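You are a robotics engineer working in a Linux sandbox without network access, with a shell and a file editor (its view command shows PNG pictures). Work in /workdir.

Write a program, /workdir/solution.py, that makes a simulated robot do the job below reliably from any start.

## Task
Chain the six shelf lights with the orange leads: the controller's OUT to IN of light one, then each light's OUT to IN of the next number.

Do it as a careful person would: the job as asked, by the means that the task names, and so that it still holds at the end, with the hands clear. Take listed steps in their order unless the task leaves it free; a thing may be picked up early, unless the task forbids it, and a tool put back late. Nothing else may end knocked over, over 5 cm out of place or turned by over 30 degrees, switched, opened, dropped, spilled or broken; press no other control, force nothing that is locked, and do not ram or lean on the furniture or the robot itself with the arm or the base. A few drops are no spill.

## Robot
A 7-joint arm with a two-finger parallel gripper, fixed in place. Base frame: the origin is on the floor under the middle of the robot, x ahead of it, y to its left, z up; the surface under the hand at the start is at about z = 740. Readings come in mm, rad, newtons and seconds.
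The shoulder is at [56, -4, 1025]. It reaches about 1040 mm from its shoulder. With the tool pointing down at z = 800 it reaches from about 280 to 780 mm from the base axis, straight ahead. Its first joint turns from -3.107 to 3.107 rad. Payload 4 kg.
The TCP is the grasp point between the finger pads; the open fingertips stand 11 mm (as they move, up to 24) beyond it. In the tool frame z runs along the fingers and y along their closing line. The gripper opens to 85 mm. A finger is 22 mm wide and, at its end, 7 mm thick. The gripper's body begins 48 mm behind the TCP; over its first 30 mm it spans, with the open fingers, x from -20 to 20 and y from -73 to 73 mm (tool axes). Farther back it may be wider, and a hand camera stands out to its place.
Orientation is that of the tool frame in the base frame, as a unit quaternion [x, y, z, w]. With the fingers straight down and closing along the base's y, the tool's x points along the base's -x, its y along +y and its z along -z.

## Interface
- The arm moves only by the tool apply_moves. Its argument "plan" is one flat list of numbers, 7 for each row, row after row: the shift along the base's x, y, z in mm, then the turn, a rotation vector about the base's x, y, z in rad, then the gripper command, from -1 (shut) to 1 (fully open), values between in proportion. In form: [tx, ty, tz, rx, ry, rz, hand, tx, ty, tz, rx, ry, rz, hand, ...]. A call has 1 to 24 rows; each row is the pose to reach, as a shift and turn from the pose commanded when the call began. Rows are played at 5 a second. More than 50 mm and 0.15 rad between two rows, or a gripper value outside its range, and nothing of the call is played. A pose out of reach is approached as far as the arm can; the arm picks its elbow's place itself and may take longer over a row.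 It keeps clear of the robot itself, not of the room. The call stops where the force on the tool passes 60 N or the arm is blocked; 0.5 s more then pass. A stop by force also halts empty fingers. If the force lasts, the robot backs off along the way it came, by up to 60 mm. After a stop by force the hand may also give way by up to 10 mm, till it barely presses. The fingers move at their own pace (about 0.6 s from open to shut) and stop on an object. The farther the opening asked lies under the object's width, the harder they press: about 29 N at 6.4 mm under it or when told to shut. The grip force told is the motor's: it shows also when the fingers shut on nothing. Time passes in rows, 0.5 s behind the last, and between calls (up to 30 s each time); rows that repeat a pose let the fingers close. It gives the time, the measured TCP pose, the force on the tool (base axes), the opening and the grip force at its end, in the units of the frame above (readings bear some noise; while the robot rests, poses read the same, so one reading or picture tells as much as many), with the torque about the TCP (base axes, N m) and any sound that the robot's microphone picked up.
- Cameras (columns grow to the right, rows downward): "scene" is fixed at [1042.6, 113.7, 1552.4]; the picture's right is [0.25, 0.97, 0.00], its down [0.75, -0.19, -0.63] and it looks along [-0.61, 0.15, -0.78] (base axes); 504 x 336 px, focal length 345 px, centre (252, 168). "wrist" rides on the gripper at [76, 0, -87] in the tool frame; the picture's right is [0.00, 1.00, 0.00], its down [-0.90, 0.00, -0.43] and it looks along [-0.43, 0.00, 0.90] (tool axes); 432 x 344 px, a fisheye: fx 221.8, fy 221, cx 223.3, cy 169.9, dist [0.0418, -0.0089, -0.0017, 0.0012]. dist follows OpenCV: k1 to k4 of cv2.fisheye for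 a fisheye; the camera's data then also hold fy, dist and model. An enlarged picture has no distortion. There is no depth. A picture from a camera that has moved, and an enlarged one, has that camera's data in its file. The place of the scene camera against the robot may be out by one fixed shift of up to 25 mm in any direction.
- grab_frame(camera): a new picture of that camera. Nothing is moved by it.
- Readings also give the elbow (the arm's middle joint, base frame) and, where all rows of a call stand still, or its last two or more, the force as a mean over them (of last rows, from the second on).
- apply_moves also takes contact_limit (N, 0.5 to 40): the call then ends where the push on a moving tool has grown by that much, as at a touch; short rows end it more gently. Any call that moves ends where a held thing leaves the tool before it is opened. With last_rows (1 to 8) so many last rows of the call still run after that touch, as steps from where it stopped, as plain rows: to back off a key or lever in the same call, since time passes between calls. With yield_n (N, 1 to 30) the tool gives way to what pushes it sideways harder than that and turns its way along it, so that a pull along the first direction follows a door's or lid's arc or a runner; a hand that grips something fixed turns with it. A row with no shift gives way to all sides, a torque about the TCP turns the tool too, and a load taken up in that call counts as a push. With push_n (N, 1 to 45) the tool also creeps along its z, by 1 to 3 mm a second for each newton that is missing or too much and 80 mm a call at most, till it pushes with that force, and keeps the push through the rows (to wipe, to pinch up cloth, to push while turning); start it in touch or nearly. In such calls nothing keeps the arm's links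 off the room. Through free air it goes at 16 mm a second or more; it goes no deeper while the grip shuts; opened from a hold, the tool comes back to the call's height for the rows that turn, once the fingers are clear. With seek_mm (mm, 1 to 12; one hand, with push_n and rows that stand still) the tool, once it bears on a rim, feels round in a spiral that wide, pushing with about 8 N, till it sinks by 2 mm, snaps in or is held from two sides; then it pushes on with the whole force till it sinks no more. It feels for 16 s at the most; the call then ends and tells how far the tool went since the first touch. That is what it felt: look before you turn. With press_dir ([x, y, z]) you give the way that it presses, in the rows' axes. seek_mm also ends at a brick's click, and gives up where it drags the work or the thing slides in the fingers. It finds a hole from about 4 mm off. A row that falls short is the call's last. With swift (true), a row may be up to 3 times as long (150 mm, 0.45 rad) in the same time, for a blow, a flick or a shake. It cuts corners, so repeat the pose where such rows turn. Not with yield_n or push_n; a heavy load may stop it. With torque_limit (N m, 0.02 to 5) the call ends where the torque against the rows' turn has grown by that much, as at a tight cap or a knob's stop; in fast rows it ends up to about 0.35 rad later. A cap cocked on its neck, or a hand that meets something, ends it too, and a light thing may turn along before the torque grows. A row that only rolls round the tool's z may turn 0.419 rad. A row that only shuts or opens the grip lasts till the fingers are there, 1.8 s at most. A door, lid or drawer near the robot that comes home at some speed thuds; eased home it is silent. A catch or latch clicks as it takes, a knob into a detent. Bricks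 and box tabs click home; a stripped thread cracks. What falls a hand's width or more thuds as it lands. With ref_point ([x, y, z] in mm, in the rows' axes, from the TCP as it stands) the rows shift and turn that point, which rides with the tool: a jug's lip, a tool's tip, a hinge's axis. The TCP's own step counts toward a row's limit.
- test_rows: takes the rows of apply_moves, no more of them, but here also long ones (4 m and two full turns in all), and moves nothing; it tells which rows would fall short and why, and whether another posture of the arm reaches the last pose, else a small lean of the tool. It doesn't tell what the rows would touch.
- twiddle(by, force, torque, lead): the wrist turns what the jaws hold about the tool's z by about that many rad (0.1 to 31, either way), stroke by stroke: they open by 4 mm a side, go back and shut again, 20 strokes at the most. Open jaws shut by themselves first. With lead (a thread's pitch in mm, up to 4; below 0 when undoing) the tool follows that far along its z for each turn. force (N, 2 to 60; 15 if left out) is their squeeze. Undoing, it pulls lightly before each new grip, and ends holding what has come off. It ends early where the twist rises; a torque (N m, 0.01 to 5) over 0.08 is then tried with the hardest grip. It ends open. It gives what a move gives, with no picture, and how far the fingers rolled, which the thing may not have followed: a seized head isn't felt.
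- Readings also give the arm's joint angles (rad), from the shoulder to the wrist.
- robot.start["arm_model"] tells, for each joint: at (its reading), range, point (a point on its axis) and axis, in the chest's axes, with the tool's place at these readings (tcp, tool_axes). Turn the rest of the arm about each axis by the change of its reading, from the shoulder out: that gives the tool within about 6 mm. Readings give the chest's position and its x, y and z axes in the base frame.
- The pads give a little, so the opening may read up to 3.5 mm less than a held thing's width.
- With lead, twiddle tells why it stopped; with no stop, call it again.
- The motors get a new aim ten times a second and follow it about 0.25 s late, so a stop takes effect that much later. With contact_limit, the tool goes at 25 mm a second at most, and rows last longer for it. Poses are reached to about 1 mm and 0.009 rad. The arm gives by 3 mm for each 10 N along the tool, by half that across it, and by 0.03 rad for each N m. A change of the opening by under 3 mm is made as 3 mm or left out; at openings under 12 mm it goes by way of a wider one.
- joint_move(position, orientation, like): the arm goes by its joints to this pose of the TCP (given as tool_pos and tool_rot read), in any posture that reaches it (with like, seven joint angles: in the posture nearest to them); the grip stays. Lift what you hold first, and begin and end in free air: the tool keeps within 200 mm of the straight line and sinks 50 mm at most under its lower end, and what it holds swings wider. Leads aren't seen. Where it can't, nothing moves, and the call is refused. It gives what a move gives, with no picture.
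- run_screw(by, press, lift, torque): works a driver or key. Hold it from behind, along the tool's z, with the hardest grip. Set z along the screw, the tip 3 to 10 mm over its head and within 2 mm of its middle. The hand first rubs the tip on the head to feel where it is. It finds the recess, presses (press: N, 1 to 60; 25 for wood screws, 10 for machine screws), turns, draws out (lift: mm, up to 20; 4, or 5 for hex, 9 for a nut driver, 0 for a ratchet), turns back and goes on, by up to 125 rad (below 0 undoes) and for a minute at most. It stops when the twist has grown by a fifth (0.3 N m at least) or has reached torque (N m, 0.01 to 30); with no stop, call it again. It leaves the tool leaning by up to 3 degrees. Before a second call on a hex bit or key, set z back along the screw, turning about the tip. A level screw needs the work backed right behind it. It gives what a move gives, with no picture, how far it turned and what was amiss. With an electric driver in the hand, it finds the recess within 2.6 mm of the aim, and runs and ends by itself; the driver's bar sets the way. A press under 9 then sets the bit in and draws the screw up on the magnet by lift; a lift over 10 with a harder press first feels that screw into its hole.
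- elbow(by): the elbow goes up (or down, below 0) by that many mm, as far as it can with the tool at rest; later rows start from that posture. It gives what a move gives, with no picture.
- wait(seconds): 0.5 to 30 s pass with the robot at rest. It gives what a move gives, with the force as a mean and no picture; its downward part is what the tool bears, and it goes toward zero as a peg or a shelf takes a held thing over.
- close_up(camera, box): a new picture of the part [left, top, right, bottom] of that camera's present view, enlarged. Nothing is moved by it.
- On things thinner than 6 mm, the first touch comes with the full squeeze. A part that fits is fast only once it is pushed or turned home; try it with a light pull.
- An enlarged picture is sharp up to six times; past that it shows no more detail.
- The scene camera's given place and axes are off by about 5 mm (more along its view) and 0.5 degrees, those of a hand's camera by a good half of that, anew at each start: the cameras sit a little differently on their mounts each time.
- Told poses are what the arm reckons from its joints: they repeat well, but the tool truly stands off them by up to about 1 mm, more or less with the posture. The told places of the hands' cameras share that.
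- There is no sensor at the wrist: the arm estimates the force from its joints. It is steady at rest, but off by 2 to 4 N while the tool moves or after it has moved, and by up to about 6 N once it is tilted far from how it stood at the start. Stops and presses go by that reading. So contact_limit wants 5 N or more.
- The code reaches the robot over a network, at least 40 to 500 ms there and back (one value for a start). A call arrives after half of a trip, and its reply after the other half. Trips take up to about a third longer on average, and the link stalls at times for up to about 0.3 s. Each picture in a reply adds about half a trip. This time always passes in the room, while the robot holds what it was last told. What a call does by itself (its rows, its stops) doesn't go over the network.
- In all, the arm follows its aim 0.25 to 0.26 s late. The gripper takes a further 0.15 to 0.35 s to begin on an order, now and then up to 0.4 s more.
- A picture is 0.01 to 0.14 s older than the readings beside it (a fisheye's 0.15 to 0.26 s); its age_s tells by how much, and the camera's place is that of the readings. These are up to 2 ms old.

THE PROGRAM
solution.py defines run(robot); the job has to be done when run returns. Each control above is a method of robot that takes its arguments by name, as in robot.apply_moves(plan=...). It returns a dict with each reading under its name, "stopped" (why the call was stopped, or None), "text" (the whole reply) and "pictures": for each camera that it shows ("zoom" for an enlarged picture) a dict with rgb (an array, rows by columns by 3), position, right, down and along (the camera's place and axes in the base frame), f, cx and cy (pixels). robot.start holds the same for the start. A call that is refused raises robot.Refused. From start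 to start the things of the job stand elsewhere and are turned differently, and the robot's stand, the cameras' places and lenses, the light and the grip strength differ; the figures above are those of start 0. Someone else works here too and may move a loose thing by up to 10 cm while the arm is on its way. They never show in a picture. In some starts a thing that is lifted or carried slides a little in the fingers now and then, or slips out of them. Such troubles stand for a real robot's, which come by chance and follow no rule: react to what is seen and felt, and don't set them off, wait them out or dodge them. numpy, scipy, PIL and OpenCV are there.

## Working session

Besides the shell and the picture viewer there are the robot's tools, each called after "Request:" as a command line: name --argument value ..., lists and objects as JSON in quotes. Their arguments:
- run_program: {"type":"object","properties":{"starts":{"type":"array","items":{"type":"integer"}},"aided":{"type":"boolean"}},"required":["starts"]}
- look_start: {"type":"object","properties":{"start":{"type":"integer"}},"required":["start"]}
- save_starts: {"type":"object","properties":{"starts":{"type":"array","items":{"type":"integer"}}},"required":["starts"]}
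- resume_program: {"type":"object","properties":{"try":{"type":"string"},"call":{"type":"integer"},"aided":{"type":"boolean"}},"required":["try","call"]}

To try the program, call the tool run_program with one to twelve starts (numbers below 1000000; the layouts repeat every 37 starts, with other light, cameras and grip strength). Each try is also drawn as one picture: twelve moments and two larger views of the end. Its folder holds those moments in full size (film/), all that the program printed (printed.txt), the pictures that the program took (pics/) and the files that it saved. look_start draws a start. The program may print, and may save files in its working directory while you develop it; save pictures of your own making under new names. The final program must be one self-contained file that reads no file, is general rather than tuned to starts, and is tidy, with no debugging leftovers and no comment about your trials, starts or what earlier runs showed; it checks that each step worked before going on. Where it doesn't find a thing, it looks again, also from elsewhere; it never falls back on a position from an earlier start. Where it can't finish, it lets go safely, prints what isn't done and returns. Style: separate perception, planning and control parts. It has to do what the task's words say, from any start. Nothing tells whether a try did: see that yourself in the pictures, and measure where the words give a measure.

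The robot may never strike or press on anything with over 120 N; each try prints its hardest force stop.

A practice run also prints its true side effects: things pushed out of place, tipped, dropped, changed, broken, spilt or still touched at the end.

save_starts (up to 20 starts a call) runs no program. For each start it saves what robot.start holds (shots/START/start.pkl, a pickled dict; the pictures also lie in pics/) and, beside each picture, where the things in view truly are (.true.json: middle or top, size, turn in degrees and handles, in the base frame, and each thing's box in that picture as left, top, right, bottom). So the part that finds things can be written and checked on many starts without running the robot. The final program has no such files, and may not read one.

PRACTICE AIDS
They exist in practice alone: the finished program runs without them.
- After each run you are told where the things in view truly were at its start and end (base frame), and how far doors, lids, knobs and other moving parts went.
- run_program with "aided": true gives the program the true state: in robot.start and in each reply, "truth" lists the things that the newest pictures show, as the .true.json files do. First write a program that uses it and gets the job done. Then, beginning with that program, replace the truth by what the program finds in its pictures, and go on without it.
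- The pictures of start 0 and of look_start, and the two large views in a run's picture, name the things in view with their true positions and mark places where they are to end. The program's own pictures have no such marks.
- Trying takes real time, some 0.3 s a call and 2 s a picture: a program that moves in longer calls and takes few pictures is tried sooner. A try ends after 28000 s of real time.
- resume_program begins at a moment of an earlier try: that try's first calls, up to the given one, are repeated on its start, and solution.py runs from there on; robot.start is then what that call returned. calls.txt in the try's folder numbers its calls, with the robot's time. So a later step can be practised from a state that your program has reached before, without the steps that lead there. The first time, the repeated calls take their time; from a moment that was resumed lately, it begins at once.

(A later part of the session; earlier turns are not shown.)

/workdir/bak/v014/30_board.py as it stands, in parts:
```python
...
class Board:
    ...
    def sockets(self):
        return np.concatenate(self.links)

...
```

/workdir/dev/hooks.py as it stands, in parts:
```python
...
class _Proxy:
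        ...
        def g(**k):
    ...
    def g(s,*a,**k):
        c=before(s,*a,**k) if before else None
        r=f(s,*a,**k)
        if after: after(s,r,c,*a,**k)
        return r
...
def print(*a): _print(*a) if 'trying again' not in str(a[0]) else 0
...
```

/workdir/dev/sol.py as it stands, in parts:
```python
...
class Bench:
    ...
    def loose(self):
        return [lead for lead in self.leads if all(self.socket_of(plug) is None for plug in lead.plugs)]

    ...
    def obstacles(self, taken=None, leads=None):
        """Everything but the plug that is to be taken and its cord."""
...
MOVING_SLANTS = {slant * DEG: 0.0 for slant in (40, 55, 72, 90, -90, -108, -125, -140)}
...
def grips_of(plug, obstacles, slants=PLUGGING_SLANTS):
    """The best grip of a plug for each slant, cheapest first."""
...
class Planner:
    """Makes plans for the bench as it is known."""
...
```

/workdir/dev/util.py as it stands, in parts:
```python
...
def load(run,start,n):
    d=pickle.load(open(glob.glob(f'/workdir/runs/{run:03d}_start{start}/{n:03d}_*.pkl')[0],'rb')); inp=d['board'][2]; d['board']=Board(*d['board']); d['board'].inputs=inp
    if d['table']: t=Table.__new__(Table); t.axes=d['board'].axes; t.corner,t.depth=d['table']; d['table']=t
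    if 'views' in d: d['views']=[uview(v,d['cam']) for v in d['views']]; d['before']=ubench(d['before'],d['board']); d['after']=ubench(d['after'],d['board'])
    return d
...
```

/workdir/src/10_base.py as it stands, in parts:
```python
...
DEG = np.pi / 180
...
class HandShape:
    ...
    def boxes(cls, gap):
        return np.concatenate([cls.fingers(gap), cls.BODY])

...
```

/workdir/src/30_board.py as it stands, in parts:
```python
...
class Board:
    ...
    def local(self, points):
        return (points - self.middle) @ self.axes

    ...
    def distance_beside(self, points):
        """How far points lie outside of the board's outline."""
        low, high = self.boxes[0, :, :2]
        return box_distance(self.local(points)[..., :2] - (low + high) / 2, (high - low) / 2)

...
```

View /workdir/v/m.png

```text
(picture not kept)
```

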